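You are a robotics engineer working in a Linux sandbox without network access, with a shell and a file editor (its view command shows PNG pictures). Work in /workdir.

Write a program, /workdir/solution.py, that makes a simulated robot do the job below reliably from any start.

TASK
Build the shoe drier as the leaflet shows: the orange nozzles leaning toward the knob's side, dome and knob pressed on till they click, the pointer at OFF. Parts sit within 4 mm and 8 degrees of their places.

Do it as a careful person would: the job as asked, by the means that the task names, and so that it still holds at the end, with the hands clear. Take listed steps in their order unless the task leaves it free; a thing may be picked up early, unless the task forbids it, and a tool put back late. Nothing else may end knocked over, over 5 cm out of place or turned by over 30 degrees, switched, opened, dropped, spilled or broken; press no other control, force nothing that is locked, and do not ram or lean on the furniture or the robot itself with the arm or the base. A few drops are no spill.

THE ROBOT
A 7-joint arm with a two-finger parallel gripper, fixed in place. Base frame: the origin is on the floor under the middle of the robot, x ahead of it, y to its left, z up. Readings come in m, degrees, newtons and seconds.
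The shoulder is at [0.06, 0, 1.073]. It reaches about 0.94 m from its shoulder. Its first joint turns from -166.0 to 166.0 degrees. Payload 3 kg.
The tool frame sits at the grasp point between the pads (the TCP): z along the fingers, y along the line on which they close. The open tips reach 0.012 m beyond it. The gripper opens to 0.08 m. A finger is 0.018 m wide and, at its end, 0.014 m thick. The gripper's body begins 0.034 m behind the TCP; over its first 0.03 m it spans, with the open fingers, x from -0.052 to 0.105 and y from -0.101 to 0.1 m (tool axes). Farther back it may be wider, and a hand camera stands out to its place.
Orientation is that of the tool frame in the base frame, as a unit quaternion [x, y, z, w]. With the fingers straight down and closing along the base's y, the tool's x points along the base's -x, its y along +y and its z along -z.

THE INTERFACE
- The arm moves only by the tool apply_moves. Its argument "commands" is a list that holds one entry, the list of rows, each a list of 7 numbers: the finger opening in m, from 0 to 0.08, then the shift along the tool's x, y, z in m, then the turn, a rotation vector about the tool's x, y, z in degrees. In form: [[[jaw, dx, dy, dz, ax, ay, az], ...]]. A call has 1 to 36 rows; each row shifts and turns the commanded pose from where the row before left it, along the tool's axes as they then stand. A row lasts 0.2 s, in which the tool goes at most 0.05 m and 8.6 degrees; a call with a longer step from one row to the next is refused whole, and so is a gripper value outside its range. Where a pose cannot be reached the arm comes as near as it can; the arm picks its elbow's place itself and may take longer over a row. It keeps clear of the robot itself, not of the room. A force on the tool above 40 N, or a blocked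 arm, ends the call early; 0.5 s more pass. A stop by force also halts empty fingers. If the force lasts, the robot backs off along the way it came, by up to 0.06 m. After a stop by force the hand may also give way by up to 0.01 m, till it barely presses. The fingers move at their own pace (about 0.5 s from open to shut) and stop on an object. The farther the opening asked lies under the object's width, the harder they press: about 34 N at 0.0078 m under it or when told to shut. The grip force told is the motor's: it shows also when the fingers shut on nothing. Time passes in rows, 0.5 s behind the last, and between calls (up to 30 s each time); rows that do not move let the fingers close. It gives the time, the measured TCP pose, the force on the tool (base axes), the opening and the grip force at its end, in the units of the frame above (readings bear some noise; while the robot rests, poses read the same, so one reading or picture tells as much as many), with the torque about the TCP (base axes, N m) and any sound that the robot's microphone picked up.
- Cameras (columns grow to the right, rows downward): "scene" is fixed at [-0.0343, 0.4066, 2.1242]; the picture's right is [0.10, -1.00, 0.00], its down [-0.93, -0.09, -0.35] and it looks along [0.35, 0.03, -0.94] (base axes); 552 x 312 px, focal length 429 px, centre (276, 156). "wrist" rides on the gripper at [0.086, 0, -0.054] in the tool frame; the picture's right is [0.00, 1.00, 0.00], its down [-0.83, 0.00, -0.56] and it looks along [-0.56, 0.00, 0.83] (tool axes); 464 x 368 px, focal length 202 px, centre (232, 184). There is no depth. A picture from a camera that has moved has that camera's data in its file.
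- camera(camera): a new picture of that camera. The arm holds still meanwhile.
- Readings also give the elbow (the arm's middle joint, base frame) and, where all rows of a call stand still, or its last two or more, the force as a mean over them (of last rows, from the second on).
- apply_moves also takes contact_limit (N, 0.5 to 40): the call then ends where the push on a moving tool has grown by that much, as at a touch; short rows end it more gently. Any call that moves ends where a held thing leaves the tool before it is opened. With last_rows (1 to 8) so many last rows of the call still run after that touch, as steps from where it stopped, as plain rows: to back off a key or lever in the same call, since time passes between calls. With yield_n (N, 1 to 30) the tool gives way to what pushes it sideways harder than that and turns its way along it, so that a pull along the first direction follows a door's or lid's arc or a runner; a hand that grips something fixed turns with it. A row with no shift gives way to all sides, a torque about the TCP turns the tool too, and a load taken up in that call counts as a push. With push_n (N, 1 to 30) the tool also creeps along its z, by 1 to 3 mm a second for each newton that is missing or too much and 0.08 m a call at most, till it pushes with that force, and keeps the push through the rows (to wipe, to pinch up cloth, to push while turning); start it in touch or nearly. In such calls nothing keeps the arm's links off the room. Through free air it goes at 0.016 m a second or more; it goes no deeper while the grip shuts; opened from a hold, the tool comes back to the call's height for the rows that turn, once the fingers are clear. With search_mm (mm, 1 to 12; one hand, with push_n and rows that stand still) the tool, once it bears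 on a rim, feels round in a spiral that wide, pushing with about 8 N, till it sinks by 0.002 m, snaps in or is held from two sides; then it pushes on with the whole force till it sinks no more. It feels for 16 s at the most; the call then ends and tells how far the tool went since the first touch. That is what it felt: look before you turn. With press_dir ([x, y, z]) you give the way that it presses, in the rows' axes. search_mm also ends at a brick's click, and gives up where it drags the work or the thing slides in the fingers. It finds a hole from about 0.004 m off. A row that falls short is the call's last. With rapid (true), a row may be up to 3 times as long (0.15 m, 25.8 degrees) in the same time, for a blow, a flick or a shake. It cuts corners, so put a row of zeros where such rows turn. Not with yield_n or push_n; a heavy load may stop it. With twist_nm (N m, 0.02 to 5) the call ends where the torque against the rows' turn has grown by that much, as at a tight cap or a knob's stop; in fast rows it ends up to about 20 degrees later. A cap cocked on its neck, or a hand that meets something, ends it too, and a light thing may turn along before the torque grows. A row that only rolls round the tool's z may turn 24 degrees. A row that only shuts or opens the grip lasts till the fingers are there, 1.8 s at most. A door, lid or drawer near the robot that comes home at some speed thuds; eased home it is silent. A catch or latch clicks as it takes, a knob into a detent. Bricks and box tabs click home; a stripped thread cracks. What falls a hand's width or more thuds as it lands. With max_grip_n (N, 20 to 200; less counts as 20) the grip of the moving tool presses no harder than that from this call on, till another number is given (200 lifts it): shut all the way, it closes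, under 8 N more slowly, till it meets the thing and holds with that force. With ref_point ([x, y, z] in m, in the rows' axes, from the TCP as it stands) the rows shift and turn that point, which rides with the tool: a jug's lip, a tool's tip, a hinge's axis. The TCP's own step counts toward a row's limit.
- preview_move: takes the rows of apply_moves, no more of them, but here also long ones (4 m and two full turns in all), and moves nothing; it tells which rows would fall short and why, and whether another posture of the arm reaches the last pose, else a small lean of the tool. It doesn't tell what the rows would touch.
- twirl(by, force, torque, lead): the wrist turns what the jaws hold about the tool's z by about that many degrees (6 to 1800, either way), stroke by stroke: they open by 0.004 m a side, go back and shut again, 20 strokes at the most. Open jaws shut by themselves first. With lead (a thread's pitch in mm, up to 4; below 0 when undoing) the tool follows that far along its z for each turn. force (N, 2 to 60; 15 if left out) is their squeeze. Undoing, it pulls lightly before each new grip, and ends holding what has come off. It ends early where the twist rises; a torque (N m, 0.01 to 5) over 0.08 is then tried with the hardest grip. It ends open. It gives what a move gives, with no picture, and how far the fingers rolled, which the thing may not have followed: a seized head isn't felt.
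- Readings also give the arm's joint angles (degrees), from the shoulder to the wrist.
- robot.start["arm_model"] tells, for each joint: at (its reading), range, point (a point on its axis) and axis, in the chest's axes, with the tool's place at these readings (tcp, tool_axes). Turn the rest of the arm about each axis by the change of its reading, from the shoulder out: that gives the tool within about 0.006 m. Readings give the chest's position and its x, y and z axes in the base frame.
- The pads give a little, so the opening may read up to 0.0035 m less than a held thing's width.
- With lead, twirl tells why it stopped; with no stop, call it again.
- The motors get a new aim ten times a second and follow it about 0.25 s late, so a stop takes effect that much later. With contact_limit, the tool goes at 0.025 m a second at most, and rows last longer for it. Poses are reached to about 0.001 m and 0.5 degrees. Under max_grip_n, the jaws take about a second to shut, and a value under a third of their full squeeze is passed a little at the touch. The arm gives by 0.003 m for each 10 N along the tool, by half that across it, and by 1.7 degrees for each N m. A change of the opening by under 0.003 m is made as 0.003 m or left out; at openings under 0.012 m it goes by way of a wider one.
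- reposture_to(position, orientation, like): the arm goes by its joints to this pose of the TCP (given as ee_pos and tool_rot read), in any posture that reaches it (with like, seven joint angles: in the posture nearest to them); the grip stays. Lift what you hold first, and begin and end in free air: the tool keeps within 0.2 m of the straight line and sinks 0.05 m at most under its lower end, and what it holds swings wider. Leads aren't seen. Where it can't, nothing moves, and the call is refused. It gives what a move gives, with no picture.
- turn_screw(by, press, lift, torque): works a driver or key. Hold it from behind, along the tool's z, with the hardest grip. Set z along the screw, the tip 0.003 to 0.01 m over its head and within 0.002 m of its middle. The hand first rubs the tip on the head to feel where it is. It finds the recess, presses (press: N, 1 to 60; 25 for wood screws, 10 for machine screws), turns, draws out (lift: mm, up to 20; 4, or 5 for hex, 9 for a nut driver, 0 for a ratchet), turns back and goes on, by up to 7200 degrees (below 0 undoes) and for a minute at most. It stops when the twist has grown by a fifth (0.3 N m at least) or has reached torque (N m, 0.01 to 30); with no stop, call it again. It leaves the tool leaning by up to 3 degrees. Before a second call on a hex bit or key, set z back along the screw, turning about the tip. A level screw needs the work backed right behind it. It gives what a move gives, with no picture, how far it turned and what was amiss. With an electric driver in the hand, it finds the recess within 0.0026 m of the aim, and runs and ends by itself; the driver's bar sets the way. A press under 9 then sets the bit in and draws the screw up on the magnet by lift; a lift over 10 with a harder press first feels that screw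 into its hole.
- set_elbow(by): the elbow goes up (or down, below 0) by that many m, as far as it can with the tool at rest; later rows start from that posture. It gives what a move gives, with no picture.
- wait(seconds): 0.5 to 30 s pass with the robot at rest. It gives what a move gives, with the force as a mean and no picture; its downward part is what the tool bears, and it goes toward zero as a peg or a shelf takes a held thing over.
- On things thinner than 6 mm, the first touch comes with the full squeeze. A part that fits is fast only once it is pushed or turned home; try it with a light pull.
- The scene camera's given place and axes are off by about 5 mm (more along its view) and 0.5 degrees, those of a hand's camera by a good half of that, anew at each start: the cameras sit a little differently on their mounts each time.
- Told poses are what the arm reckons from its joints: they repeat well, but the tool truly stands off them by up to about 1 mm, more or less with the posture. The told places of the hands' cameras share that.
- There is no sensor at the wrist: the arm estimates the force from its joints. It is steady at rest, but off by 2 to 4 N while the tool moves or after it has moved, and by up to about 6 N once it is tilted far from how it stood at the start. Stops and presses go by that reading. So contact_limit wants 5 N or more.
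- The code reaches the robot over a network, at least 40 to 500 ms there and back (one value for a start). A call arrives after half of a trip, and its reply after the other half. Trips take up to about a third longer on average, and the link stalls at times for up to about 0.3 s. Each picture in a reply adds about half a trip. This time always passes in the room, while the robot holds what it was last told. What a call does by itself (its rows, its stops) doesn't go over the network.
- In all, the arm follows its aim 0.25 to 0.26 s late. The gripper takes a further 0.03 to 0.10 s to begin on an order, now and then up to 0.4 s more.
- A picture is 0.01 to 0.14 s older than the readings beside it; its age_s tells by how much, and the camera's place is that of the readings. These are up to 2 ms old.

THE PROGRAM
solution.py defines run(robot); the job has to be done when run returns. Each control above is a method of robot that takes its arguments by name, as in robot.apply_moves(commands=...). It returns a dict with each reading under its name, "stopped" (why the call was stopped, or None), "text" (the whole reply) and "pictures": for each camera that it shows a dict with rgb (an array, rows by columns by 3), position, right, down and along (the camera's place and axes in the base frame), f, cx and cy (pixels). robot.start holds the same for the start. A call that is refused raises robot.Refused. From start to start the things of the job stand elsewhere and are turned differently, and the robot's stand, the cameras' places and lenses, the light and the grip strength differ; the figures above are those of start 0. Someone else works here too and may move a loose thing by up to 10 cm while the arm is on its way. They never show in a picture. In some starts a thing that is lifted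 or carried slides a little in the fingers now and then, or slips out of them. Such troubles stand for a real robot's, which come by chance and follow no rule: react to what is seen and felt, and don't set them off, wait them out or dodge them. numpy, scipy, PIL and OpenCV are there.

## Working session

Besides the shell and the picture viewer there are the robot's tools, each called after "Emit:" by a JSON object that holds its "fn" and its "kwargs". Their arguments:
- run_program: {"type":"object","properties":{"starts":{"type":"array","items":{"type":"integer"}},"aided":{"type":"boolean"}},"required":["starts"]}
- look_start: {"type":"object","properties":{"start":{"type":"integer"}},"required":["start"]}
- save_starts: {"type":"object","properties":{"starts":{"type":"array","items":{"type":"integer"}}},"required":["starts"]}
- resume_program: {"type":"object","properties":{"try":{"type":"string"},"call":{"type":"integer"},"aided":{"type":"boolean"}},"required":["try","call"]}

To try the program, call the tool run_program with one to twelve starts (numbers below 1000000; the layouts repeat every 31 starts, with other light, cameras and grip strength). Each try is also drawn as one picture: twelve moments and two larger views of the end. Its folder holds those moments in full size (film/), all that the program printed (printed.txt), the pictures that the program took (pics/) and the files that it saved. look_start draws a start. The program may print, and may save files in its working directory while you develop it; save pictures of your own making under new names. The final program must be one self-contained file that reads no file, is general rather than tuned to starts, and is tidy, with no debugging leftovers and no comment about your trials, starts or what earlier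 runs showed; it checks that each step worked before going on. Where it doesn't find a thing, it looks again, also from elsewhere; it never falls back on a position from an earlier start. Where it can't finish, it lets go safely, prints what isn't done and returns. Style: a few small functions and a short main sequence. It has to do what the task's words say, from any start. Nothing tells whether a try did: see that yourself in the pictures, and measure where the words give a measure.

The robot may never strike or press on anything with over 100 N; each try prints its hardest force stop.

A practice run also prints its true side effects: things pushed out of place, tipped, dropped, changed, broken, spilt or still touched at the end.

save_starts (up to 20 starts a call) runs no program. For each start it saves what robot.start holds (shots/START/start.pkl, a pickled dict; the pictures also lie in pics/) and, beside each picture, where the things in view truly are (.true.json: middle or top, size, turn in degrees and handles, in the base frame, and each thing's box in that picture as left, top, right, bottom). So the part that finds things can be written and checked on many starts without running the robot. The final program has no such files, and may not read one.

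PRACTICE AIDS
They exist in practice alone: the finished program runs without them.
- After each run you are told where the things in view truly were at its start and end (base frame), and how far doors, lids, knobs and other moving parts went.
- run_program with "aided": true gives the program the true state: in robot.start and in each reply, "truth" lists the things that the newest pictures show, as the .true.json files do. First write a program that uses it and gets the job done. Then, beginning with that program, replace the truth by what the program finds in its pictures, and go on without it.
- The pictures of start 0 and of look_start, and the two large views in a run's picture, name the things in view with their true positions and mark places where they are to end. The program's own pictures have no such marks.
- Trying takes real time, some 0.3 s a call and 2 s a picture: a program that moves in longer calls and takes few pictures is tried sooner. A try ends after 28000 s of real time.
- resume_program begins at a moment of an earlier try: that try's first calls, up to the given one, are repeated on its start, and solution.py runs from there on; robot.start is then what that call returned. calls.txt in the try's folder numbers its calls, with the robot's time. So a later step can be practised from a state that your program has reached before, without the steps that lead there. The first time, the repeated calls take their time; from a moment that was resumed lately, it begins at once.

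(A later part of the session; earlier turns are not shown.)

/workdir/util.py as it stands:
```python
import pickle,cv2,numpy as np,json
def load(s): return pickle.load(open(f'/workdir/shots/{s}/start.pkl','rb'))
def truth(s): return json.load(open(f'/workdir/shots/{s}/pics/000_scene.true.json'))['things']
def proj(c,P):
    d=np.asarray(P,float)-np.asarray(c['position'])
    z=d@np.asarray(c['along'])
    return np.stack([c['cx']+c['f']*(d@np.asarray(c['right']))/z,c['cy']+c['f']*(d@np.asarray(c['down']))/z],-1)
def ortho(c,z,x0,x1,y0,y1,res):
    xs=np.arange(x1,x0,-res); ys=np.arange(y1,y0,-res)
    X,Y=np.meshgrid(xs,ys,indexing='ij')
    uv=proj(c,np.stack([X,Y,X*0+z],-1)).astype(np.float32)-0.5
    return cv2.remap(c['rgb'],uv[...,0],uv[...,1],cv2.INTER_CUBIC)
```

```bash
cd /workdir && cat src/d_plan.py t_plan.py t_find.py solution.py
```

```text
# ---------------------------------------------------------------- the arm's reach and room
# Links: (offset from the joint before, joint axis). Balls: (x, y, z, radius with a margin).

LINKS = [(SHOULDER, UP), ((0, 0, 0), (0, 1, 0)), ((0, 0, 0.316), UP), ((0.0825, 0, 0), (0, 1, 0)),
         ((-0.0825, 0, 0.384), UP), ((0, 0, 0), (0, 1, 0)), ((-0.088, 0, 0.207), UP)]
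JOINT_RANGE = np.array([(-155, -90, -1, 42, -150, 12, -200), (155, 95, 1, 165, 150, 170, 110)])
FOREARM = np.array([(0, 0, 0, 0.068), (0, 0.07, 0, 0.072), (0, 0.06, -0.09, 0.068), (0, 0.02, -0.18, 0.072),
                    (0, 0, -0.27, 0.072), (0.04, 0, -0.36, 0.08)])
PALM = np.array([(0, y, z, r) for y in np.linspace(-0.08, 0.08, 11) for z, r in ((-0.058, 0.029), (-0.08, 0.035))]
                + [(-0.04, y, z, 0.018) for y in (-0.008, 0.008) for z in (-0.05, -0.068)]
                + [(0.095, 0, -0.06, 0.028), (0.06, 0, -0.075, 0.016), (0, -0.06, -0.125, 0.04)]
                + [(0, 0, z, 0.052) for z in (-0.125, -0.16, -0.2, -0.24)])
HOVER = 0.045


def hand_balls(opening):
    finger = [(x, 0.007, z, 0.009) for x in (-0.003, 0.003) for z in (0.001, -0.007)] + [(0, 0.017, -0.025, 0.015)]
    return np.vstack([PALM, [(x, side * (y + opening / 2), z, r) for x, y, z, r in finger for side in (-1, 1)]])


def part_balls(part, grip):
    """Balls around a part that has this pose in the tool's frame."""
    skin = carry(grip, part.shape.skin)
    skin = skin[np.unique(np.round(skin / 0.015), axis=0, return_index=True)[1]]
    return np.c_[skin, np.full(len(skin), 0.008)]


def joints_for(tools):
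    """The elbow-up joint angles for each tool pose."""
    tip, fingers = tools[:, :3, 3] - SHOULDER, tools[:, :3, 2]
    upper, lower = np.hypot(0.316, 0.0825), np.hypot(0.384, 0.0825)
    offset = unit(np.cross(fingers, np.cross(UP, tip)))
    for _ in range(14):
        x, y, z = (tip - 0.207 * fingers - 0.088 * offset).T
        span, swing, pitch = np.sqrt(x * x + y * y + z * z), np.arctan2(y, x), np.arctan2(np.hypot(x, y), z)
        rise, fall = (np.arccos(np.clip((a * a + span * span - b * b) / (2 * a * span), -1, 1))
                      for a, b in ((upper, lower), (lower, upper)))
        shoulder, slope = pitch - rise - np.arctan2(0.0825, 0.316), pitch + fall + np.arctan2(0.0825, 0.384)
        forearm = np.c_[np.sin(slope) * np.cos(swing), np.sin(slope) * np.sin(swing), np.cos(slope)]
        offset = unit(offset + 2 * unit(forearm - fingers * dot(forearm, fingers)[:, None]))
    side, hinge = np.c_[-np.sin(swing), np.cos(swing), 0 * swing], np.cross(offset, fingers)
    joints = np.degrees([swing, shoulder, 0 * swing, slope - shoulder,
                         np.arctan2(dot(np.cross(side, hinge), forearm), dot(side, hinge)),
                         np.arctan2(dot(forearm, offset), dot(forearm, fingers)),
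                         np.arctan2(dot(offset, tools[:, :3, 1]), -dot(offset, tools[:, :3, 0]))]).T
    joints[:, 6] = (joints[:, 6] + 225) % 360 - 225
    return joints


def in_range(joints, margin=0):
    return ((joints > JOINT_RANGE[0] - margin) & (joints < JOINT_RANGE[1] + margin)).all(axis=-1)


def link_poses(joints):
    """For each set of joint angles, the poses of the seven links; the last is the tool's."""
    poses = [np.eye(4)]
    for (offset, axis), angles in zip(LINKS, joints.T):
        step = np.tile(frame(offset), (len(joints), 1, 1))
        step[:, :3, :3] = Rotation.from_rotvec(np.outer(np.radians(angles), axis)).as_matrix()
        poses.append(poses[-1] @ step)
    return poses[1:]


class Room:
    """The table and the things on it, as obstacles."""

    def __init__(self, things):
        self.tree = cKDTree(np.vstack([carry(thing.pose, thing.shape.skin) for thing in things] + [[0, 0, 0]]))

    def gaps(self, joints, balls):
        """For each set of joint angles, the free space around each ball of the hand and the forearm."""
        links = link_poses(joints)
        centres = np.hstack([link[:, None, :3, 3] + group[:, :3] @ link[:, :3, :3].transpose(0, 2, 1)
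                             for link, group in ((links[6], balls), (links[4], FOREARM))])
        distance = np.minimum(self.tree.query(centres, distance_upper_bound=0.11)[0], centres[..., 2] - TABLE)
        return distance - np.r_[balls[:, 3], FOREARM[:, 3]]

    def strain(self, tools, opening):
        """How awkward it is to lower the hand to each of these poses; infinite where it cannot be done."""
        strain = (np.degrees(np.arccos(np.clip(-tools[:, 2, 2], -1, 1))) / 16) ** 2
        for height in (0, HOVER / 2, HOVER + 0.015):
            live = np.flatnonzero(np.isfinite(strain))
            joints = joints_for(raised(tools[live], height))
            gaps = self.gaps(joints, hand_balls(opening))
            cramp = np.sum(np.maximum(0, 1 - gaps / 0.012) ** 2, axis=1) + np.maximum(0, 4 - joints[:, 3] / 14) ** 2
            strain[live] += np.where(in_range(joints) & (gaps.min(axis=1) > 0), cramp, np.inf)
        return strain


def between(start, goal, count):
    """Poses along the straight way, the start left out."""
    step = inverse(start) @ goal
    return np.array([start @ frame(step[:3, 3] * k / count, turn_of(step) * k / count) for k in range(1, count + 1)])


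def aloft(tool, height):
    """The pose lifted to this height, and drawn in as far as the arm's reach asks."""
    inward = -unit((tool[:3, 3] - SHOULDER) * (1, 1, 0))
    tools = np.array([frame(shift * inward) @ raised(tool, max(0, height - tool[2, 3]))
                      for shift in np.arange(0, 0.3, 0.01)])
    return tools[np.argmax(joints_for(tools)[:, 3] > JOINT_RANGE[0, 3])]


def route(room, start, goal, balls):
    """The poses between which the arm swings on the lowest clear way from the start to the goal."""
    ways = []
    for height in np.arange(min(start[2, 3], goal[2, 3]), 1.21, 0.02):
        first, last = aloft(start, height), aloft(goal, height)
        ends = joints_for(np.array([start, first, last, goal]))
        lifts = joints_for(np.vstack([between(start, first, 12), between(goal, last, 12)]))
        swing = np.linspace(ends[1], ends[2], 2 + int(abs(ends[1] - ends[2]).max() / 1.5))
        least = np.clip(room.gaps(ends[[0, 3]], balls).min() - 0.002, -0.01, 0.003)
        spare = min(room.gaps(lifts, balls).min() - least, room.gaps(swing, balls).min() - 0.02)
        if in_range(ends[1:3], 7).all():
            ways.append((spare, first, last))
            if spare > 0:
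                break
    spare, first, last = max(ways, key=lambda way: way[0], default=(-1, None, None))
    if spare < -0.008:
        raise Trouble("there is no clear way for the arm")
    return first, last


# ---------------------------------------------------------------- choosing grips

@dataclass
class Handling:
    """How a kind of part is gripped and put in."""
    symmetry: int  # the turn after which it looks the same
    height: float  # of the grip, over its foot
    sides: list  # (heading of the tool, width between the pads, drawback)
    entry: float  # how far it travels in its seat
    leeway: float = 0.016  # what the fingers open beyond its width
    clicks: bool = False


HANDLING = {
    "plug": Handling(15, 0.0275, [(0, 0.035, 0)], 0.012),
    "dome": Handling(15, 0.026, [(0, 0.0512, 0)], 0.012, clicks=True),
    "knob": Handling(360, 0.017, [(heading, 0.0288, 0) for heading in range(0, 360, 15)], 0.010, clicks=True),
    "collar": Handling(180, 0.023, [(90, 0.0402, 0), (0, 0.0482, 0.5)], 0.0235, leeway=0.009),
    "long duct": Handling(180, 0.143, [(90, 0.026, 0), (0, 0.034, 1)], 0.0235),
    "short duct": Handling(180, 0.085, [(0, 0.018, 0), (90, 0.024, 2)], 0.023),
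    "shoe nozzle": Handling(360, 0.042, [(90, 0.0344, 0), (270, 0.0344, 0)], 0.0216),
    "glove nozzle": Handling(180, 0.052, [(0, 0.0202, 0), (90, 0.0498, 4)], 0.018),
}


@dataclass
class Move:
    """The tool's poses for taking a part and for putting it down."""
    strain: float
    pick: np.ndarray
    place: np.ndarray
    width: float
    opening: float


@functools.lru_cache(maxsize=None)
def grips(kind):
    """The tool's poses in the part's frame, in families that differ only by the part's symmetry."""
    handling, families, skin = HANDLING[kind], [], cKDTree(SHAPES[kind].skin)
    for (heading, width, drawback), lean in itertools.product(handling.sides, (0, 9, -9, 18, -18, 27, -27, 36, -36, 45, -45)):
        poses = np.array([tool_pose(handling.height * UP, heading + turn, lean)
                          for turn in range(0, 360, handling.symmetry)])
        if np.all(skin.query(carry(poses[0], PALM[:, :3]))[0] > PALM[:, 3]):
            families.append((poses, width, drawback + max(lean, 0) / 18))
    return families


def best_move(kind, start, room, goal, goal_room):
    """The least awkward way of taking a part from one pose to another, or None."""
    best = None
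    for poses, width, drawback in grips(kind):
        opening = width + HANDLING[kind].leeway
        picks = room.strain(start @ poses, opening)
        if drawback + 0.3 * picks.min() < (best.strain if best else np.inf):
            places = goal_room.strain(goal @ poses, opening)
            strain = drawback + 0.3 * picks.min() + places.min()
            if strain < (best.strain if best else np.inf):
                best = Move(strain, start @ poses[picks.argmin()], goal @ poses[places.argmin()], width, opening)
    return best

from dev import *
import time
from util import truth
m=build('abcd')
SEATS=[('plug',[(*m.RING,55)]),('dome',[(*m.RING,55)]),('knob',[(*m.SHAFT,57)]),('collar',[(*a,55) for a in m.BIG_SOCKETS]),('long duct',[(*a,55) for a in m.BIG_SOCKETS]),('shoe nozzle',[(*a,193.4) for a in m.BIG_SOCKETS]),('short duct',[(*a,55) for a in m.GLOVE_SOCKETS]),('glove nozzle',[(*a,137) for a in m.GLOVE_SOCKETS])]
def layout(l):
    T=[]
    for st in (l,l+31,l+62):
        try: T.append({'truth':truth(st)})
        except Exception: pass
    for st,f in surveys().items():
        if st%31==l: T+=pickle.load(open(f,'rb'))
    return true_things(m,T)
def one(l):
    t0=time.time(); T=layout(l); base=[t for t in T if t.kind=='base'][0]; line=f'{l} n{len(T)}'
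    for kind,seats in SEATS:
        seats=[base.pose@m.frame(np.array(s)/1000) for s in seats]; parts=[t for t in T if t.kind==kind]
        while seats and parts:
            opts=[]
            for p in parts:
                room=m.Room([t for t in T if t is not p])
                for i,s in enumerate(seats):
                    mv=m.best_move(kind,p.pose,room,s,room); opts.append((mv.strain if mv else 99,p,i,mv))
            c,p,i,mv=min(opts,key=lambda o:o[0])
            tilt=np.degrees(np.arcsin(mv.pick[2,0])) if mv else 0
            line+=f' {kind[:2]}:{c:.0f}'+(f'/{tilt:.0f}' if abs(tilt)>1 else '')
            p.pose=seats.pop(i); parts.remove(p)
    return line+f' t{time.time()-t0:.0f}'
if __name__=='__main__':
    q=np.array([[20,10,0,100,30,60,-100.],[70,40,0,50,-20,70,60]]); T=m.link_poses(q)[6]; print(m.joints_for(T).round(2))
    import multiprocessing as mp
    with mp.Pool(2) as p:
        for l in p.imap(one,range(31)): print(l,flush=True)
from dev import *
import time
m=build('abc')
def views_of(S,cam=None):
    cam=cam or m.Camera(); V=[]
    for c in S:
        v=m.View(c,cam); T=m.frame(c['p']); T[:3,:3]=c['R']; v.mask_hand(T,c['w']); V.append(v)
    return V
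ORDER=[('shoe nozzle',2),('glove nozzle',2),('plug',1),('long duct',2),('collar',2),('short duct',2),('dome',1),('knob',1)]
def err(t,T):
    o=min((o for o in T if o.kind==t.kind),key=lambda o:np.linalg.norm(o.pose[:2,3]-t.pose[:2,3]),default=t)
    per={'plug':1e-9,'dome':1e-9,'knob':360,'base':360,'shoe nozzle':360,'leaflet':360}.get(t.kind,180)
    return np.linalg.norm(o.pose[:2,3]-t.pose[:2,3])*1000,(m.yaw_of(t.pose)-m.yaw_of(o.pose)+per/2)%per-per/2
def one(st):
    cv2.setNumThreads(1)
    t0=time.time()
    S=pickle.load(open(surveys()[st],'rb')); V=views_of(S); T=true_things(m,S)
    c=T[0].pose[:3,3]
    V[0].camera.table_colour=m.table_colour(V,m.table_grid(c,.3,.01))
    b=m.find_base(V,c+[.05,-.04,0]); V=views_of(S,V[0].camera); known=[b]; line=f'{st} base %.1f %.1f'%err(b,T)
    known+=m.find_leaflet(V,b); line+=' leaf %.0f'%err(known[1],T)[0]; votes=m.Votes(V,c,.7,known)
    lo=1; hi=0; me=0; my=0; tt=[]
    for k,n in ORDER:
        t1=time.time()
        F=m.find_parts(votes,k,n,known); known+=F[:n]
        if len(F)<n: line+=f' MISSING {k}'
        for t in F[:n]:
            e,y=err(t,T); lo=min(lo,t.score)
            if e>4 or abs(y)>12 or t.score<.8: line+=f' [{k} {t.score:.2f} e{e:.1f} y{y:.0f}]'
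            else: me=max(me,e); my=max(my,abs(y))
        for t in F[n:]: 
            if t.score>.7: line+=f' (false {k} {t.score:.2f})'
    return line+f' lo {lo:.2f} max {me:.1f} {my:.1f} t {time.time()-t0:.0f}'+(str(tt) if st==31 else '')
if __name__=='__main__':
    import multiprocessing as mp
    with mp.Pool(2) as p:
        for l in p.imap(one,[int(a) for a in sys.argv[1:]] or list(surveys())): print(l,flush=True)
import numpy as np, pickle, cv2
from scipy.spatial.transform import Rotation as Rot
def toolR(az, tilt=0.0):
    """tool -x points to azimuth az (deg), fingers lean toward az by tilt"""
    return Rot.from_euler('z',az,degrees=True).as_matrix()@Rot.from_euler('y',-tilt,degrees=True).as_matrix()@np.diag([-1.,1,-1])
class Arm:
    def __init__(s,robot):
        s.r=robot; s.last=robot.start; s.jaw=0.08; s.shots=[]
    @property
    def p(s): return np.array(s.last['ee_pos'])
    @property
    def R(s): return Rot.from_quat(s.last['tool_rot']).as_matrix()
    def go(s,p=None,R=None,jaw=None,step=0.045,**kw):
        p0,R0=s.p,s.R
        p=p0 if p is None else np.array(p,float); R=R0 if R is None else R
        if jaw is not None: s.jaw=jaw
        rv=Rot.from_matrix(R0.T@R).as_rotvec(degrees=True)
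        n=max(1,int(np.ceil(max(np.linalg.norm(p-p0)/step,np.linalg.norm(rv)/8))))
        rows=[];Rc=R0
        for i in range(n):
            rows.append([s.jaw,*(Rc.T@(p-p0)/n),*(rv/n)])
            Rc=Rc@Rot.from_rotvec(rv/n,degrees=True).as_matrix()
        rows=[[float(x) for x in r] for r in rows]
        for i in range(0,n,36):
            s.last=s.r.apply_moves(commands=[rows[i:i+36]],**kw)
            if s.last['stopped']: print('stopped',s.last['stopped']); break
        e=s.p-p
        print('go',np.round(p,4),'err',np.round(e*1000,1),round(np.degrees(Rot.from_matrix(s.R.T@R).magnitude()),2),'F',s.last['force'],'w',s.last['grip_width'],'q',s.last['joint angles'])
        return s.last
    def shot(s,name='',cam='wrist'):
        r=s.r.camera(camera=cam)
        c=dict(r['pictures'][cam]); c['name']=name; c['p']=s.p; c['R']=s.R; c['truth']=r.get('truth'); c['w']=s.last['grip_width']
        s.shots.append(c); return c
    def save(s): pickle.dump(s.shots,open('shots.pkl','wb'))
SHOULDER=np.array([0.06,0,1.073])
def unit(v): return v/np.linalg.norm(v,axis=-1,keepdims=True)
def arm_pose(p,R):
    """elbow-up posture; returns elbow, wrist, a6, stretch, q5,q6,q7"""
    z=R[...,2]; up=np.array([0,0,1.])
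    L1,L2=np.hypot(.316,.0825),np.hypot(.384,.0825)
    out=p-SHOULDER; out=unit(out*[1,1,0])
    side=np.cross(up,out)
    u=unit(np.cross(z,side)+1e-6)
    for _ in range(12):
        W=p-.207*z-.088*u
        d=np.linalg.norm(W-SHOULDER,axis=-1,keepdims=True); e=(W-SHOULDER)/d
        side=unit(np.cross(up,e)); n=np.cross(e,side)
        a=np.clip((L1**2-L2**2+d**2)/(2*d),-L1,L1)
        E=SHOULDER+a*e+np.sqrt(L1**2-a**2)*n
        f=unit(W-E); g=np.arctan2(.0825,.384)
        a5=np.cos(g)*f-np.sin(g)*np.cross(f,side)
        v=a5-z*np.sum(a5*z,-1,keepdims=True)
        v=unit(v)*np.sign(np.sum(v*u,-1,keepdims=True))
        u=unit(u+2*v)
    a6=np.cross(u,z)
    dot=lambda a,b:np.sum(a*b,-1)
    q5=np.degrees(np.arctan2(dot(np.cross(side,a6),a5),dot(side,a6)))
    q6=np.degrees(np.arctan2(dot(a5,u),dot(a5,z)))
    q7=np.degrees(np.arctan2(dot(u,R[...,1]),-dot(u,R[...,0])))
    return E,W,a6,d[...,0],q5,q6,(q7+225)%360-225
def posture(p,R):
    E,W,a6,d,q5,q6,q7=arm_pose(np.array(p,float),R)
    e=E-SHOULDER; w=W-SHOULDER; q1=np.arctan2(w[1],w[0]); o=np.array([np.cos(q1),np.sin(q1),0])
    q2=np.arctan2(e@o,e[2])-np.arctan2(.0825,.316)
    f=W-E; q4=np.arctan2(f@o,f[2])+np.arctan2(.0825,.384)-q2
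    return [float(x) for x in (*np.degrees([q1,q2,0,q4]),q5,q6,q7)]
class Arm2:
    def __init__(s,robot):
        s.r=robot; s.last=robot.start; s.jaw=0.08; s.shots=[]; s.sync()
    def sync(s): s.cp=np.array(s.last['ee_pos']); s.cR=Rot.from_quat(s.last['tool_rot']).as_matrix()
    @property
    def p(s): return np.array(s.last['ee_pos'])
    def say(s,tag):
        L=s.last; extra={k:v for k,v in L.items() if not k.startswith('stop') and k not in ('mean force','text','t','ee_pos','tool_rot','force','moment','grip_width','gripper_force','joint angles','elbow','chest position','chest axes','truth','pictures',"joints allow a turn about the tool's z of") and v is not None}
        print(tag,L['t'],L['ee_pos'],'e',np.round((s.p-s.cp)*1000,1),'F',L['force'],'M',L['moment'],'w',L['grip_width'],L['gripper_force'],extra,(L['stopped'] or '')[:150])
    def rep(s,p,R):
        s.last=s.r.reposture_to(position=list(map(float,p)),orientation=Rot.from_matrix(R).as_quat().tolist(),like=posture(p,R)); s.cp=np.array(p,float); s.cR=R
    def go(s,p=None,R=None,jaw=None,step=0.04,still=1,tag=None,**kw):
        p0,R0=s.cp,s.cR
        p=p0 if p is None else np.array(p,float); R=R0 if R is None else R
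        if jaw is not None: s.jaw=jaw
        rv=Rot.from_matrix(R0.T@R).as_rotvec(degrees=True)
        n=max(1,int(np.ceil(max(np.linalg.norm(p-p0)/step,np.linalg.norm(rv)/8))))
        rows=[];Rc=R0
        for i in range(n):
            rows.append([s.jaw,*(Rc.T@(p-p0)/n),*(rv/n)]); Rc=Rc@Rot.from_rotvec(rv/n,degrees=True).as_matrix()
        rows=[[float(x) for x in r] for r in rows]+[[s.jaw,0,0,0,0,0,0]]*still
        s.last=s.r.apply_moves(commands=[rows],**kw); s.cp,s.cR=p,R
        if tag or s.last['stopped']: s.say(tag)
        if s.last['stopped'] or 'push_n' in kw: s.cp=s.p
    def shot(s,name='',cam='wrist'):
        r=s.r.camera(camera=cam)
        c=dict(r['pictures'][cam]); c['name']=name; c['p']=s.p; c['R']=s.cR; c['truth']=r.get('truth'); c['w']=s.last['grip_width']
        s.shots.append(c); return c
    def save(s): pickle.dump(s.shots,open('shots.pkl','wb'))
def run(robot):
    a=Arm2(robot)
    T=[t for t in robot.start['truth'] if t['name']=='drier base'][0]
    c=np.array(T['centre']); b=np.degrees(np.arctan2(c[1],c[0]-.06))
    def at(bear,r,z): return np.array([.06+r*np.cos(np.radians(bear)),r*np.sin(np.radians(bear)),z])
    a.go([*a.cp[:2],1.15])
    for db in (-32,3,38):
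        a.rep(at(b+db,.53,1.16),toolR(b+db,-10)); a.go(still=2); a.shot('near')
    for db in (35,12,-10,-30):
        a.rep(at(b+db,.76,1.14),toolR(b+db+180,-15)); a.go(still=2); a.shot('far')
    r=np.hypot(c[0]-.06,c[1])
    for roll in (90,-90):
        R=toolR(b+roll); a.rep(at(b,min(r,.72),1.0)+.0*R[:,0]+[0,0,.03],R); a.go(still=2); a.shot('cal')
    a.save()
```

```bash
cd /workdir && cat util.py show.py && ls runs && ls runs/009_start26 && head -c 5000 runs/009_start26/printed.txt
```

```text
import pickle,cv2,numpy as np,json
def load(s): return pickle.load(open(f'/workdir/shots/{s}/start.pkl','rb'))
def truth(s): return json.load(open(f'/workdir/shots/{s}/pics/000_scene.true.json'))['things']
def proj(c,P):
    d=np.asarray(P,float)-np.asarray(c['position'])
    z=d@np.asarray(c['along'])
    return np.stack([c['cx']+c['f']*(d@np.asarray(c['right']))/z,c['cy']+c['f']*(d@np.asarray(c['down']))/z],-1)
def ortho(c,z,x0,x1,y0,y1,res):
    xs=np.arange(x1,x0,-res); ys=np.arange(y1,y0,-res)
    X,Y=np.meshgrid(xs,ys,indexing='ij')
    uv=proj(c,np.stack([X,Y,X*0+z],-1)).astype(np.float32)-0.5
    return cv2.remap(c['rgb'],uv[...,0],uv[...,1],cv2.INTER_CUBIC)
import pickle,cv2,sys,numpy as np
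def show(run,idx=None,scale=2,cols=2,out='v/a.png',flip=True):
    S=pickle.load(open(f'{run}/shots.pkl','rb'))
    idx=idx or range(len(S))
    ims=[]
    for i in idx:
        im=S[i]['rgb']
        if im.shape[0]!=368: im=cv2.resize(im,(464,368))
        elif flip: im=im[::-1,::-1]
        im=cv2.resize(im,None,fx=scale,fy=scale,interpolation=cv2.INTER_CUBIC)
        cv2.putText(im,f"{i} {S[i].get('name','')}",(5,20),0,0.6,(255,0,0),2); ims.append(im)
    while len(ims)%cols: ims.append(ims[0]*0)
    cv2.imwrite(out,np.vstack([np.hstack(ims[i:i+cols]) for i in range(0,len(ims),cols)])[...,::-1])
if __name__=='__main__':
    show(sys.argv[1],[int(x) for x in sys.argv[2].split(',')] if sys.argv[2]!='all' else None,float(sys.argv[3]),int(sys.argv[4]),sys.argv[5] if len(sys.argv)>5 else 'v/a.png')
002_start1
004_start12
006_start1
007_start26
008_start26
009_start26
010_start26
011_start1
011_start11
011_start3
011_start31
011_start33
011_start35
011_start38
011_start41
011_start5
011_start6
011_start8
011_start9
012_start12
012_start13
012_start14
012_start15
012_start16
012_start17
012_start18
012_start19
012_start20
012_start21
calls.txt
film
film.png
pics
printed.txt
shots.pkl
solution.py
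===== plug
grip 7.6 [0.2779, 0.3927, 0.7669] e [ 0.1 -0.3 -0.1] F [0.7, -2.2, 0.3] M [0.3, -0.15, 0.27] w 0.0349 32.8 {'mean force': [0.69, -2.26, 0.2]}
lift 10.3 [0.2783, 0.3929, 1.1202] e [ 0.5 -0.1  0.2] F [1.2, -0.5, -0.9] M [0.17, 0.02, 0.0] w 0.0349 33.4 {}
above 13.8 [0.381, 0.4041, 0.8395] e [-0.3  0.2 -0.5] F [0.3, -0.4, 0.2] M [-0.01, -0.02, 0.06] w 0.0349 32.5 {}
down 15.3 [0.3815, 0.4031, 0.8316] e [ 0.2 -0.8 13.6] F [0.5, -1.9, -2.1] M [0.09, 0.07, 0.03] w 0.0349 32.9 {'stopped': "stopped in row 4: the force on the tool changed by as much as was asked; the commanded pose now lies on the row's line, as far along as the tool got", 'stopped in row 4': "the force on the tool changed by as much as was asked; the commanded pose now lies on the row's line, as far along as the tool got"}
push 17.1 [0.3815, 0.4036, 0.8302] e [ 0.   0.5 -1.4] F [-0.5, -3.5, 4.1] M [0.03, 0.07, 0.09] w 0.0349 33.2 {'mean force': [-0.5, -3.66, 3.98]}
seat 0.0082
open 18.8 [0.3815, 0.4036, 0.8302] e [0. 0. 0.] F [0.9, -0.7, 0.0] M [0.08, 0.06, 0.11] w 0.0551 0.1 {'mean force': [0.81, -0.83, -0.1]}
===== dome
None 29.4 [0.1131, 0.4916, 0.7883] e [-0.4  5.6 24.3] F [-0.6, -1.6, 0.2] M [0.23, -0.12, 0.1] w 0.07 0.1 {'stopped': 'stopped in row 4: the force on the tool passed its limit at 49 N (the readings are from after the stop); the commanded pose is now the measured one', 'stops so far': '1, the hardest at 49 N', 'stopped in row 4': 'the force on the tool passed its limit at 49 N (the readings are from after the stop); the commanded pose is now the measured one'}
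grip 31.1 [0.1135, 0.4928, 0.7895] e [0.4 1.2 1.2] F [1.7, -0.1, 6.9] M [0.06, -0.14, -0.01] w 0.0 23.9 {'mean force': [1.42, -0.08, 6.45], 'stops so far': '1, the hardest at 49 N'}
lift 33.8 [0.1033, 0.4824, 1.12] e [-10.2  -3.6   0. ] F [1.3, -0.8, 0.3] M [0.09, 0.09, -0.02] w 0.0 23.5 {'stops so far': '1, the hardest at 49 N'}
above 37.8 [0.3814, 0.4044, 0.8561] e [0.1 0.5 0.1] F [0.0, -0.7, -0.3] M [0.18, -0.01, 0.1] w 0.0 23.5 {'stops so far': '1, the hardest at 49 N'}
down 39.4 [0.3814, 0.4043, 0.8463] e [ 0.1  0.4 31.3] F [0.6, 1.2, 1.5] M [-0.07, 0.11, 0.2] w 0.0 23.5 {'stopped': "stopped in row 4: the force on the tool changed by as much as was asked; the commanded pose now lies on the row's line, as far along as the tool got", 'stops so far': '1, the hardest at 49 N', 'stopped in row 4': "the force on the tool changed by as much as was asked; the commanded pose now lies on the row's line, as far along as the tool got"}
push 41.1 [0.3817, 0.4049, 0.8383] e [ 0.3  0.6 -8. ] F [-4.0, -4.7, 27.1] M [-0.21, 0.11, 0.16] w 0.0 23.9 {'mean force': [-2.81, -3.58, 18.63], 'stops so far': '1, the hardest at 49 N'}
seat 0.0193
open 43.1 [0.382, 0.4049, 0.838] e [ 0.3  0.  -0.3] F [1.3, -1.1, 0.8] M [0.14, 0.08, -0.08] w 0.0698 0.1 {'mean force': [0.98, -0.59, 0.74], 'stops so far': '1, the hardest at 49 N'}
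===== knob
grip 53.5 [0.3488, 0.2772, 0.7567] e [-0.1 -0.   0.7] F [0.3, -0.6, 0.5] M [0.14, 0.08, 0.13] w 0.0286 32.8 {'mean force': [0.2, -0.8, 0.58], 'stops so far': '1, the hardest at 49 N'}
lift 56.4 [0.3485, 0.277, 1.121] e [-0.4 -0.2  1. ] F [2.0, -0.5, -0.1] M [0.09, 0.16, 0.01] w 0.0286 33.8 {'stops so far': '1, the hardest at 49 N'}
above 60.6 [0.4448, 0.3408, 0.8285] e [-0.2  0.4 -0.5] F [1.1, -1.3, -0.8] M [0.15, 0.1, 0.05] w 0.0286 33.3 {'stops so far': '1, the hardest at 49 N'}
down 62.4 [0.4449, 0.3406, 0.8151] e [-0.1  0.2  8.1] F [1.0, -1.3, 4.8] M [-0.03, 0.18, 0.07] w 0.0286 33.5 {'stopped': "stopped in row 5: the force on the tool changed by as much as was asked; the commanded pose now lies on the row's line, as far along as the tool got", 'stops so far': '1, the hardest at 49 N', 'stopped in row 5': "the force on the tool changed by as much as was asked; the commanded pose now lies on the row's line, as far along as the tool got"}
push 64.1 [0.4452, 0.3407, 0.8129] e [ 0.3  0.1 -2.2] F [-8.0, -7.8, 29.2] M [-0.17, 0.03, 0.01] w 0.0286 32.7 {'mean force': [-6.09, -6.52, 23.69], 'stops so far': '1, the hardest at 49 N'}
seat 0.0019
open 67.1 [0.4453, 0.3407, 0.8142] e [0.1 0.  1.3] F [1.7, -0.7, -0.3] M [0.13, 0.16, 0.02] w 0.0497 0.1 {'mean force': [1.61, -0.76, -0.17], 'stops so far': '1, the hardest at 49 N'}
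===== collar
grip 80.1 [0.2457, 0.5239, 0.7613] e [-0.3 -0.4  0.3] F [0.2, -0.6, 0.8] M [0.19, -0.22, 0.19] w 0.0398 33.1 {'mean force': [0.15, -0.71, 0.84], 'stops so far': '1, the hardest at 49 N'}
lift 83.0 [0.2461, 0.5248, 1.1203] e [0.2 0.5 0.3] F [0.4, -2.1, -0.8] M [0.25, -0.11, 0.16] w 0.0398 33.2 {'stops so far': '1, the hardest at 49 N'}
above 87.3 [0.4314, 0.4751, 0.8463] e [-0.  -0.3  0.3] F [0.7, -0.3, 0.0] M [0.02, 0.14, 0.09] w 0.0398 33.3 {'stops so far': '1, the hardest at 49 N'}
down 89.8 [0.4315, 0.4756, 0.8162] e [0.1 0.2 4.2] F [0.7, -2.2, 0.7] M [0.34, 0.03, 0.12] w 0.0398 33.3 {'stopped': "stopped in row 7: the force on the tool changed by as much as was asked; the commanded pose now lies on the row's line, as far 
```

View /workdir/start0/pics/000_scene.png

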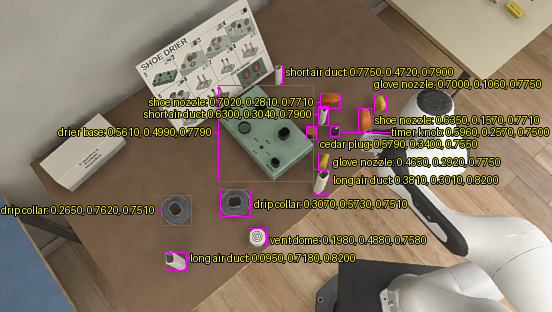

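```bash
cd /workdir && sed -n '/^def run/,$p' runs/010_start26/solution.py; sed -e "s/'stopped in row [0-9]*': \"[^\"]*\"//; s/'stops so far': '[^']*'//; s/the force on the tool changed by as much as was asked; the commanded pose now lies on the row's line, as far along as the tool got/CL/" runs/010_start26/printed.txt | cut -c1-330 | head -70
```

```text
def run(robot):
    a=Arm2(robot)
    B=np.array([0.4499,0.40898]); by=np.degrees(-0.78415); RB=Rot.from_euler('z',by,degrees=True).as_matrix()[:2,:2]
    def tr(name): return [(t['centre'],t['yaw'],t['tilt']) for t in a.shot()['truth'] if t['name'].endswith(name)]
    def pp(name,xy,az,gz,opn,seat,sz,az2,rim,push,offs):
        print('=====',name)
        a.rep([*xy,1.10],toolR(az)); 
        if name=='dome':
            for h in (.3,.25,.2,.15,.1,.07,.05):
                a.go([*xy,.74+gz+h],jaw=opn); T=tr(name); print(h,T)
            xy=np.array(T[0][0][:2])+[-.0004,.0003]
        a.go([*xy,.74+gz+.05],jaw=opn); a.go([*xy,.74+gz],step=.015)
        a.go(jaw=0,still=2); a.go([*xy,1.12])
        S0=B+RB@np.array(seat)/1000
        a.rep([*S0,1.12],toolR(az2)); a.go([*S0,.795+rim+gz+.004]); R=toolR(az2)
        for off in offs:
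            S=S0+R[:2,:2]@np.array(off)/1000
            a.go([*S,.795+rim+gz+.004])
            a.go([*S,.795+sz+gz-.004],step=.005,still=0,contact_limit=6); z1=a.p[2]-gz-.795
            a.go(still=8,push_n=5); print(off,'z',round(z1,4),round(a.p[2]-gz-.795,4))
            if off!=(0,0): a.go([*a.p[:2],.795+rim+gz+.004],step=.01)
        for f in push:
            a.go(still=8,push_n=f,tag='push%d'%f)
        print('seat',round(a.p[2]-gz-.795,4))
        if len(push)>1:
            a.go(a.p+[0,0,.004],step=.001,tag='pull')
            a.go(a.p-[0,0,.003],step=.001,tag='back',contact_limit=8)
        a.go(jaw=opn,still=1); a.go([*S,a.p[2]+.04],step=.02); print(tr(name)); a.go([*S,1.12])
    O=[(1.2,0),(0,1.2),(2.2,0),(0,2.2),(3.2,0),(0,0)]
    pp('plug',[0.27778, 0.39304],45,.027,.055,(-45,-52),0,45,.012,[8,12,20],[(0,0)])
    pp('dome',[0.11355, 0.48598],90,.024,.07,(-45,-52),0,45,.031,[10,15,20,25,30],[(0,0)])
    pp('knob',[0.34888, 0.27723],93-90,.016,.05,(45,-52),0,by-90,.012,[10,15,20,25,30],[(0,0)])
    pp('collar',[0.24595, 0.52433],np.degrees(-2.61361)+270,.021,.056,(-60,34),0,by+90,.024,[5],O)
    pp('long air duct',[0.37162, 0.63563],np.degrees(.18852)+90,.145,.05,(-60,34),0,by+90,.024,[8],O)
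    pp('shoe nozzle',[0.6211, 0.10994],np.degrees(.98505)-90,.042,.055,(-60,34),.14,by-90,.16,[8],O)
    a.save()
===== plug
None 17.6 [0.3815, 0.4034, 0.8313] e [ 0.2 -0.5 13.3] F [-0.7, -3.1, -1.9] M [0.28, -0.08, 0.06] w 0.0349 33.1 {} stopped in row 4: CL
(0, 0) z 0.0093 0.0078
push8 22.3 [0.3816, 0.4038, 0.8294] e [-0.1  0.  -0.4] F [-1.8, -6.4, 8.3] M [0.15, 0.04, 0.09] w 0.0349 33.1 {} 
push12 24.7 [0.3813, 0.4037, 0.8253] e [-0.3 -0.1 -4.1] F [-1.9, -6.9, 9.7] M [0.14, -0.07, 0.2] w 0.0349 32.5 {} 
push20 27.1 [0.3815, 0.4038, 0.8214] e [ 0.2  0.1 -3.9] F [-5.5, -8.4, 21.5] M [-0.17, 0.14, 0.17] w 0.0349 32.8 {} 
seat -0.0006
pull 28.9 [0.3814, 0.4037, 0.8214] e [-0.1 -0.1 -4. ] F [-3.1, -8.0, 13.4] M [-0.11, 0.16, 0.21] w 0.0349 33.2 {} 
back 30.5 [0.3813, 0.4036, 0.8215] e [-0.1 -0.1  3.1] F [-0.4, -2.3, 1.3] M [0.08, 0.15, 0.16] w 0.0349 32.7 {} stopped in row 5: CL
[([0.382, 0.403, 0.811], -11.0, 0)]
===== dome
0.3 [([0.114, 0.486, 0.758], 48.0, 0)]
0.25 [([0.114, 0.486, 0.758], 48.0, 0)]
0.2 [([0.114, 0.486, 0.758], 48.0, 0)]
0.15 [([0.114, 0.486, 0.758], 48.0, 0)]
0.1 [([0.114, 0.486, 0.758], 48.0, 0)]
0.07 [([0.114, 0.486, 0.758], 48.0, 0)]
0.05 [([0.114, 0.486, 0.758], 48.0, 0)]
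None 60.6 [0.3817, 0.4042, 0.8201] e [0.4 0.3 5.1] F [1.2, -1.6, 0.2] M [0.14, 0.16, -0.06] w 0.0515 33.0 {} stopped in row 8: CL
(0, 0) z 0.0011 0.0009
push10 65.4 [0.3818, 0.4044, 0.8199] e [0.1 0.1 0. ] F [0.7, -4.1, 10.6] M [0.11, 0.13, -0.03] w 0.0515 33.1 {} 
push15 67.8 [0.3821, 0.4045, 0.8198] e [ 0.3  0.1 -0.1] F [-0.4, -5.4, 15.3] M [0.06, 0.14, -0.03] w 0.0515 33.1 {} 
push20 70.2 [0.3821, 0.4039, 0.8187] e [ 0.  -0.6 -1.1] F [-1.2, -6.3, 18.1] M [0.0, 0.15, 0.16] w 0.0515 32.8 {'heard': 'snap'} 
push25 72.6 [0.3821, 0.4039, 0.8186] e [ 0.   0.  -0.1] F [-2.8, -8.5, 25.1] M [0.0, 0.17, 0.17] w 0.0515 33.0 {} 
push30 75.0 [0.3821, 0.404, 0.8186] e [0.  0.1 0. ] F [-4.0, -10.0, 29.8] M [0.02, 0.16, 0.18] w 0.0515 32.7 {} 
seat -0.0004
pull 76.8 [0.3821, 0.4039, 0.8186] e [ 0.  -0.1 -4. ] F [-3.0, -7.8, 22.0] M [-0.02, -0.22, 0.22] w 0.0515 32.7 {} 
back 78.2 [0.3819, 0.4036, 0.8186] e [-0.2 -0.3  3. ] F [-0.1, -1.1, 1.1] M [0.02, -0.09, 0.17] w 0.0515 32.7 {} stopped in row 5: CL
[([0.382, 0.403, 0.814], 3.0, 0)]
===== knob
None 103.9 [0.4454, 0.3405, 0.8142] e [0.4 0.1 7.2] F [0.8, -1.4, 1.9] M [0.18, 0.0, 0.01] w 0.0286 32.9 {} stopped in row 5: CL
(0, 0) z 0.0032 0.0031
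push10 108.7 [0.4456, 0.3407, 0.814] e [ 0.2  0.2 -0.1] F [1.9, -1.9, 10.6] M [0.09, 0.07, -0.02] w 0.0286 32.9 {} 
push15 111.0 [0.4456, 0.3407, 0.8139] e [ 0.   0.  -0.1] F [0.8, -3.1, 15.1] M [0.08, 0.1, -0.02] w 0.0286 33.2 {} 
push20 113.4 [0.4456, 0.34, 0.8126] e [ 0.  -0.7 -1.3] F [-4.6, -8.0, 21.0] M [0.05, 0.1, 0.05] w 0.0286 32.9 {'heard': 'snap'} 
push25 115.8 [0.4456, 0.34, 0.8126] e [0. 0. 0.] F [-6.1, -6.9, 25.1] M [0.07, 0.1, 0.0] w 0.0286 33.1 {} 
push30 118.2 [0.4457, 0.3403, 0.8122] e [ 0.1  0.3 -0.4] F [-4.4, -7.7, 29.6] M [0.09, 0.12, 0.02] w 0.0286 33.2 {} 
seat 0.0012
pull 120.0 [0.4455, 0.3402, 0.8121] e [-0.2 -0.1 -4.1] F [-0.8, -6.1, 22.5] M [-0.04, 0.29, 0.07] w 0.0286 32.9 {} 
back 121.6 [0.4452, 0.3401, 0.8121] e [-0.3 -0.1  3. ] F [0.2, -0.4, 0.8] M [-0.06, -0.1, -0.11] w 0.0286 33.0 {} stopped in row 5: CL
[([0.445, 0.339, 0.807], -46.0, 0)]
===== collar
None 145.7 [0.4305, 0.475, 0.8163] e [-0.1  0.4  4.3] F [1.1, -2.0, 0.1] M [0.2, 0.04, 0.16] w 0.0398 33.2 {} stopped in row 7: CL
(1.2, 0) z 0.0003 0.0002
None 152.6 [0.4308, 0.4751, 0.8164] e [ 0.2 -1.2  4.4] F [0.6, -2.2, 1.7] M [0.11, 0.13, 0.02] w 0.0398 33.0 {} stopped in row 7: CL
(0, 1.2) z 0.0004 0.0004
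None 159.5 [0.4303, 0.4745, 0.8163] e [0.4 0.6 4.3] F [0.6, -0.5, -0.1] M [0.11, -0.05, 0.11] w 0.0398 33.1 {} stopped in row 7: CL
(2.2, 0) z 0.0003 0.0002
None 165.3 [0.4295, 0.4769, 0.8398] e [-0.4 -0.1 27.8] F [0.0, -1.3, 0.7] M [0.09, -0.1, 0.14] w 0.0398 33.4 {} stopped in row 3: CL
(0, 2.2) z 0.0238 0.0217
None 170.8 [0.4278, 0.4742, 0.8398] e [-1.4  1.  27.8] F [0.6, -2.1, 1.6] M [0.28, -0.03, 0.18] w 0.0398 32.7 {} stopped in row 2: CL
(3.2, 0) z 0.0238 0.0237
None 177.3 [0.4308, 0.4753, 0.816] e [-0.6 -0.1  4. ] F [0.9, -1.3, 0.8] M [-0.07, -0.03, 0.29] w 0.0398 33.3 {} stopped in row 7: CL
(0, 0) z -0.0 -0.0001
push5 182.1 [0.4313, 0.4753, 0.8159] e [0.1 0.1 0. ] F [-1.4, -4.2, 7.8] M [0.4, 0.0, 0.06] w 0.0398 32.7 {} 
seat -0.0001
[([0.148, 0.622, 0.751], -82.0, 0), ([0.432, 0.475, 0.845], 135.0, 0)]
===== long air duct
None 202.3 [0.4313, 0.4755, 0.9402] e [0.7 0.9 4.2] F [1.2, -0.3, 0.4] M [0.15, 0.07, 0.12] w 0.0259 32.9 {} stopped in row 7: CL
(1.2, 0) z 0.0002 0.0002
None 209.1 [0.4305, 0.4749, 0.94] e [-0.1 -1.4  4. ] F [3.5, -0.3, 0.9] M [0.09, -0.08, 0.12] w 0.0259 33.3 {} stopped in row 7: CL
(0, 1.2) z -0.0 -0.0
None 216.1 [0.4294, 0.4743, 0.9399] e [-0.5  0.4  3.9] F [0.2, -0.8, 1.5] M [0.12, -0.14, 0.08] w 0.0259 33.4 {} stopped in row 7: CL
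(2.2, 0) z -0.0001 -0.0001
None 222.9 [0.4301, 0.4757, 0.9398] e [ 0.2 -1.3  3.8] F [3.3, -1.0, 0.5] M [-0.12, -0.02, 0.23] w 0.0259 33.3 {} stopped in row 7: CL
(0, 2.2) z -0.0002 0.0001
None 228.7 [0.4289, 0.4734, 0.9637] e [-0.3  0.2 27.7] F [1.1, -0.7, -0.4] M [0.04, 0.15, 0.04] w 0.0259 33.1 {} stopped in row 2: CL
(3.2, 0) z 0.0237 0.0237
None 235.2 [0.4309, 0.4754, 0.9397] e [-0.5 -0.   3.7] F [0.2, 0.1, 1.0] M [0.08, -0.04, 0.19] w 0.0259 32.8 {} stopped in row 7: CL
(0, 0) z -0.0003 -0.0003
```

```bash
cd /workdir && python -c "
import pickle
s=pickle.load(open('shots/0/start.pkl','rb'))
for k,v in s.items():
    if k not in('pictures','arm_model'): print(k,':',str(v)[:900])
for k,v in s['pictures'].items(): print(k,{a:b for a,b in v.items() if a!='rgb'})
"; cat shots/0/pics/000_scene.true.json | head -c 1500; ls runs/009_start26/pics | head; python show.py runs/009_start26 all 0.5 8
```

```text
stopped : None
text : t: 0.0
ee_pos: [0.387, 0.1375, 1.1017]
tool_rot: [0.0, 1.0, 0.0, 0.001]
force: [0.0, 0.0, 0.0]
moment: [0.0, 0.0, 0.0]
grip_width: 0.08
gripper_force: 0.0
joint angles: [22.2, -36.2, 0.5, 148.3, 0.3, 67.8, 22.5]
elbow: [-0.0521, -0.045, 1.3771]
chest position: [-0.0001, 0.0001, 1.0731]
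chest axes: [[1.0, 0.0, 0.0], [0.0, 1.0, 0.0], [0.0, 0.0, 1.0]]
t : 0.0
ee_pos : [0.387, 0.1375, 1.1017]
tool_rot : [0.0, 1.0, 0.0, 0.001]
force : [0.0, 0.0, 0.0]
moment : [0.0, 0.0, 0.0]
grip_width : 0.08
gripper_force : 0.0
joint angles : [22.2, -36.2, 0.5, 148.3, 0.3, 67.8, 22.5]
elbow : [-0.0521, -0.045, 1.3771]
chest position : [-0.0001, 0.0001, 1.0731]
chest axes : [[1.0, 0.0, 0.0], [0.0, 1.0, 0.0], [0.0, 0.0, 1.0]]
scene {'position': array([-0.0343,  0.4066,  2.1242]), 'right': array([ 0.098 , -0.9952,  0.    ]), 'down': array([-0.9314, -0.0917, -0.3523]), 'along': array([ 0.3506,  0.0345, -0.9359]), 'f': 428.6, 'cx': 276.0, 'cy': 156.0, 'age_s': 0.034}
wrist {'position': array([0.3009, 0.1379, 1.1553]), 'right': array([-0.0012,  1.    ,  0.001 ]), 'down': array([8.259e-01, 4.000e-04, 5.638e-01]), 'along': array([ 0.5638,  0.0014, -0.8259]), 'f': 202.1, 'cx': 232.0, 'cy': 184.0, 'age_s': 0.033}
{"time_s": 0.0, "things": [{"name": "drier base", "centre": [0.561, 0.499, 0.779], "size": [0.3, 0.18, 0.079], "yaw": -134.0, "tilt": 0, "foot_top_z": [0.74, 0.819], "box": [218, 85, 313, 181]}, {"name": "cedar plug", "centre": [0.579, 0.34, 0.755], "size": [0.035, 0.035, 0.031], "yaw": 134.0, "tilt": 0, "foot_top_z": [0.74, 0.771], "box": [306, 126, 316, 139]}, {"name": "drip collar", "centre": [0.307, 0.573, 0.751], "size": [0.09, 0.098, 0.022], "yaw": -167.0, "tilt": 0, "foot_top_z": [0.74, 0.762], "box": [220, 189, 250, 216]}, {"name": "long air duct", "centre": [0.381, 0.301, 0.82], "size": [0.026, 0.034, 0.16], "yaw": 48.0, "tilt": 0, "foot_top_z": [0.74, 0.9], "box": [313, 169, 329, 194]}, {"name": "shoe nozzle", "centre": [0.702, 0.281, 0.771], "size": [0.034, 0.064, 0.062], "yaw": -8.0, "tilt": 0, "foot_top_z": [0.74, 0.802], "box": [320, 93, 340, 108]}, {"name": "short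 air duct", "centre": [0.63, 0.304, 0.79], "size": [0.024, 0.018, 0.1], "yaw": -33.0, "tilt": 0, "foot_top_z": [0.74, 0.84], "box": [318, 106, 328, 125]}, {"name": "glove nozzle", "centre": [0.465, 0.292, 0.775], "size": [0.05, 0.025, 0.07], "yaw": -15.0, "tilt": 0, "foot_top_z": [0.74, 0.81], "box": [318, 153, 329, 170]}, {"name": "drip collar", "centre": [0.265, 0.762, 0.751], "size": [0.09, 0.098, 0.022], "yaw": 132.0, "tilt": 0, "foot_top_z": [0.74, 0.762], "box": [161, 195, 191, 225]}, {"name": "long air duct", "centre": [0.095, 0.718, 0.82], "size": [0.026, 0.034, 0.16], "yaw": -72.0, "tilt": 0, 000_scene.json
000_scene.png
000_wrist.json
000_wrist.png
005_wrist.json
005_wrist.png
007_wrist.json
007_wrist.png
012_wrist.json
012_wrist.png
```

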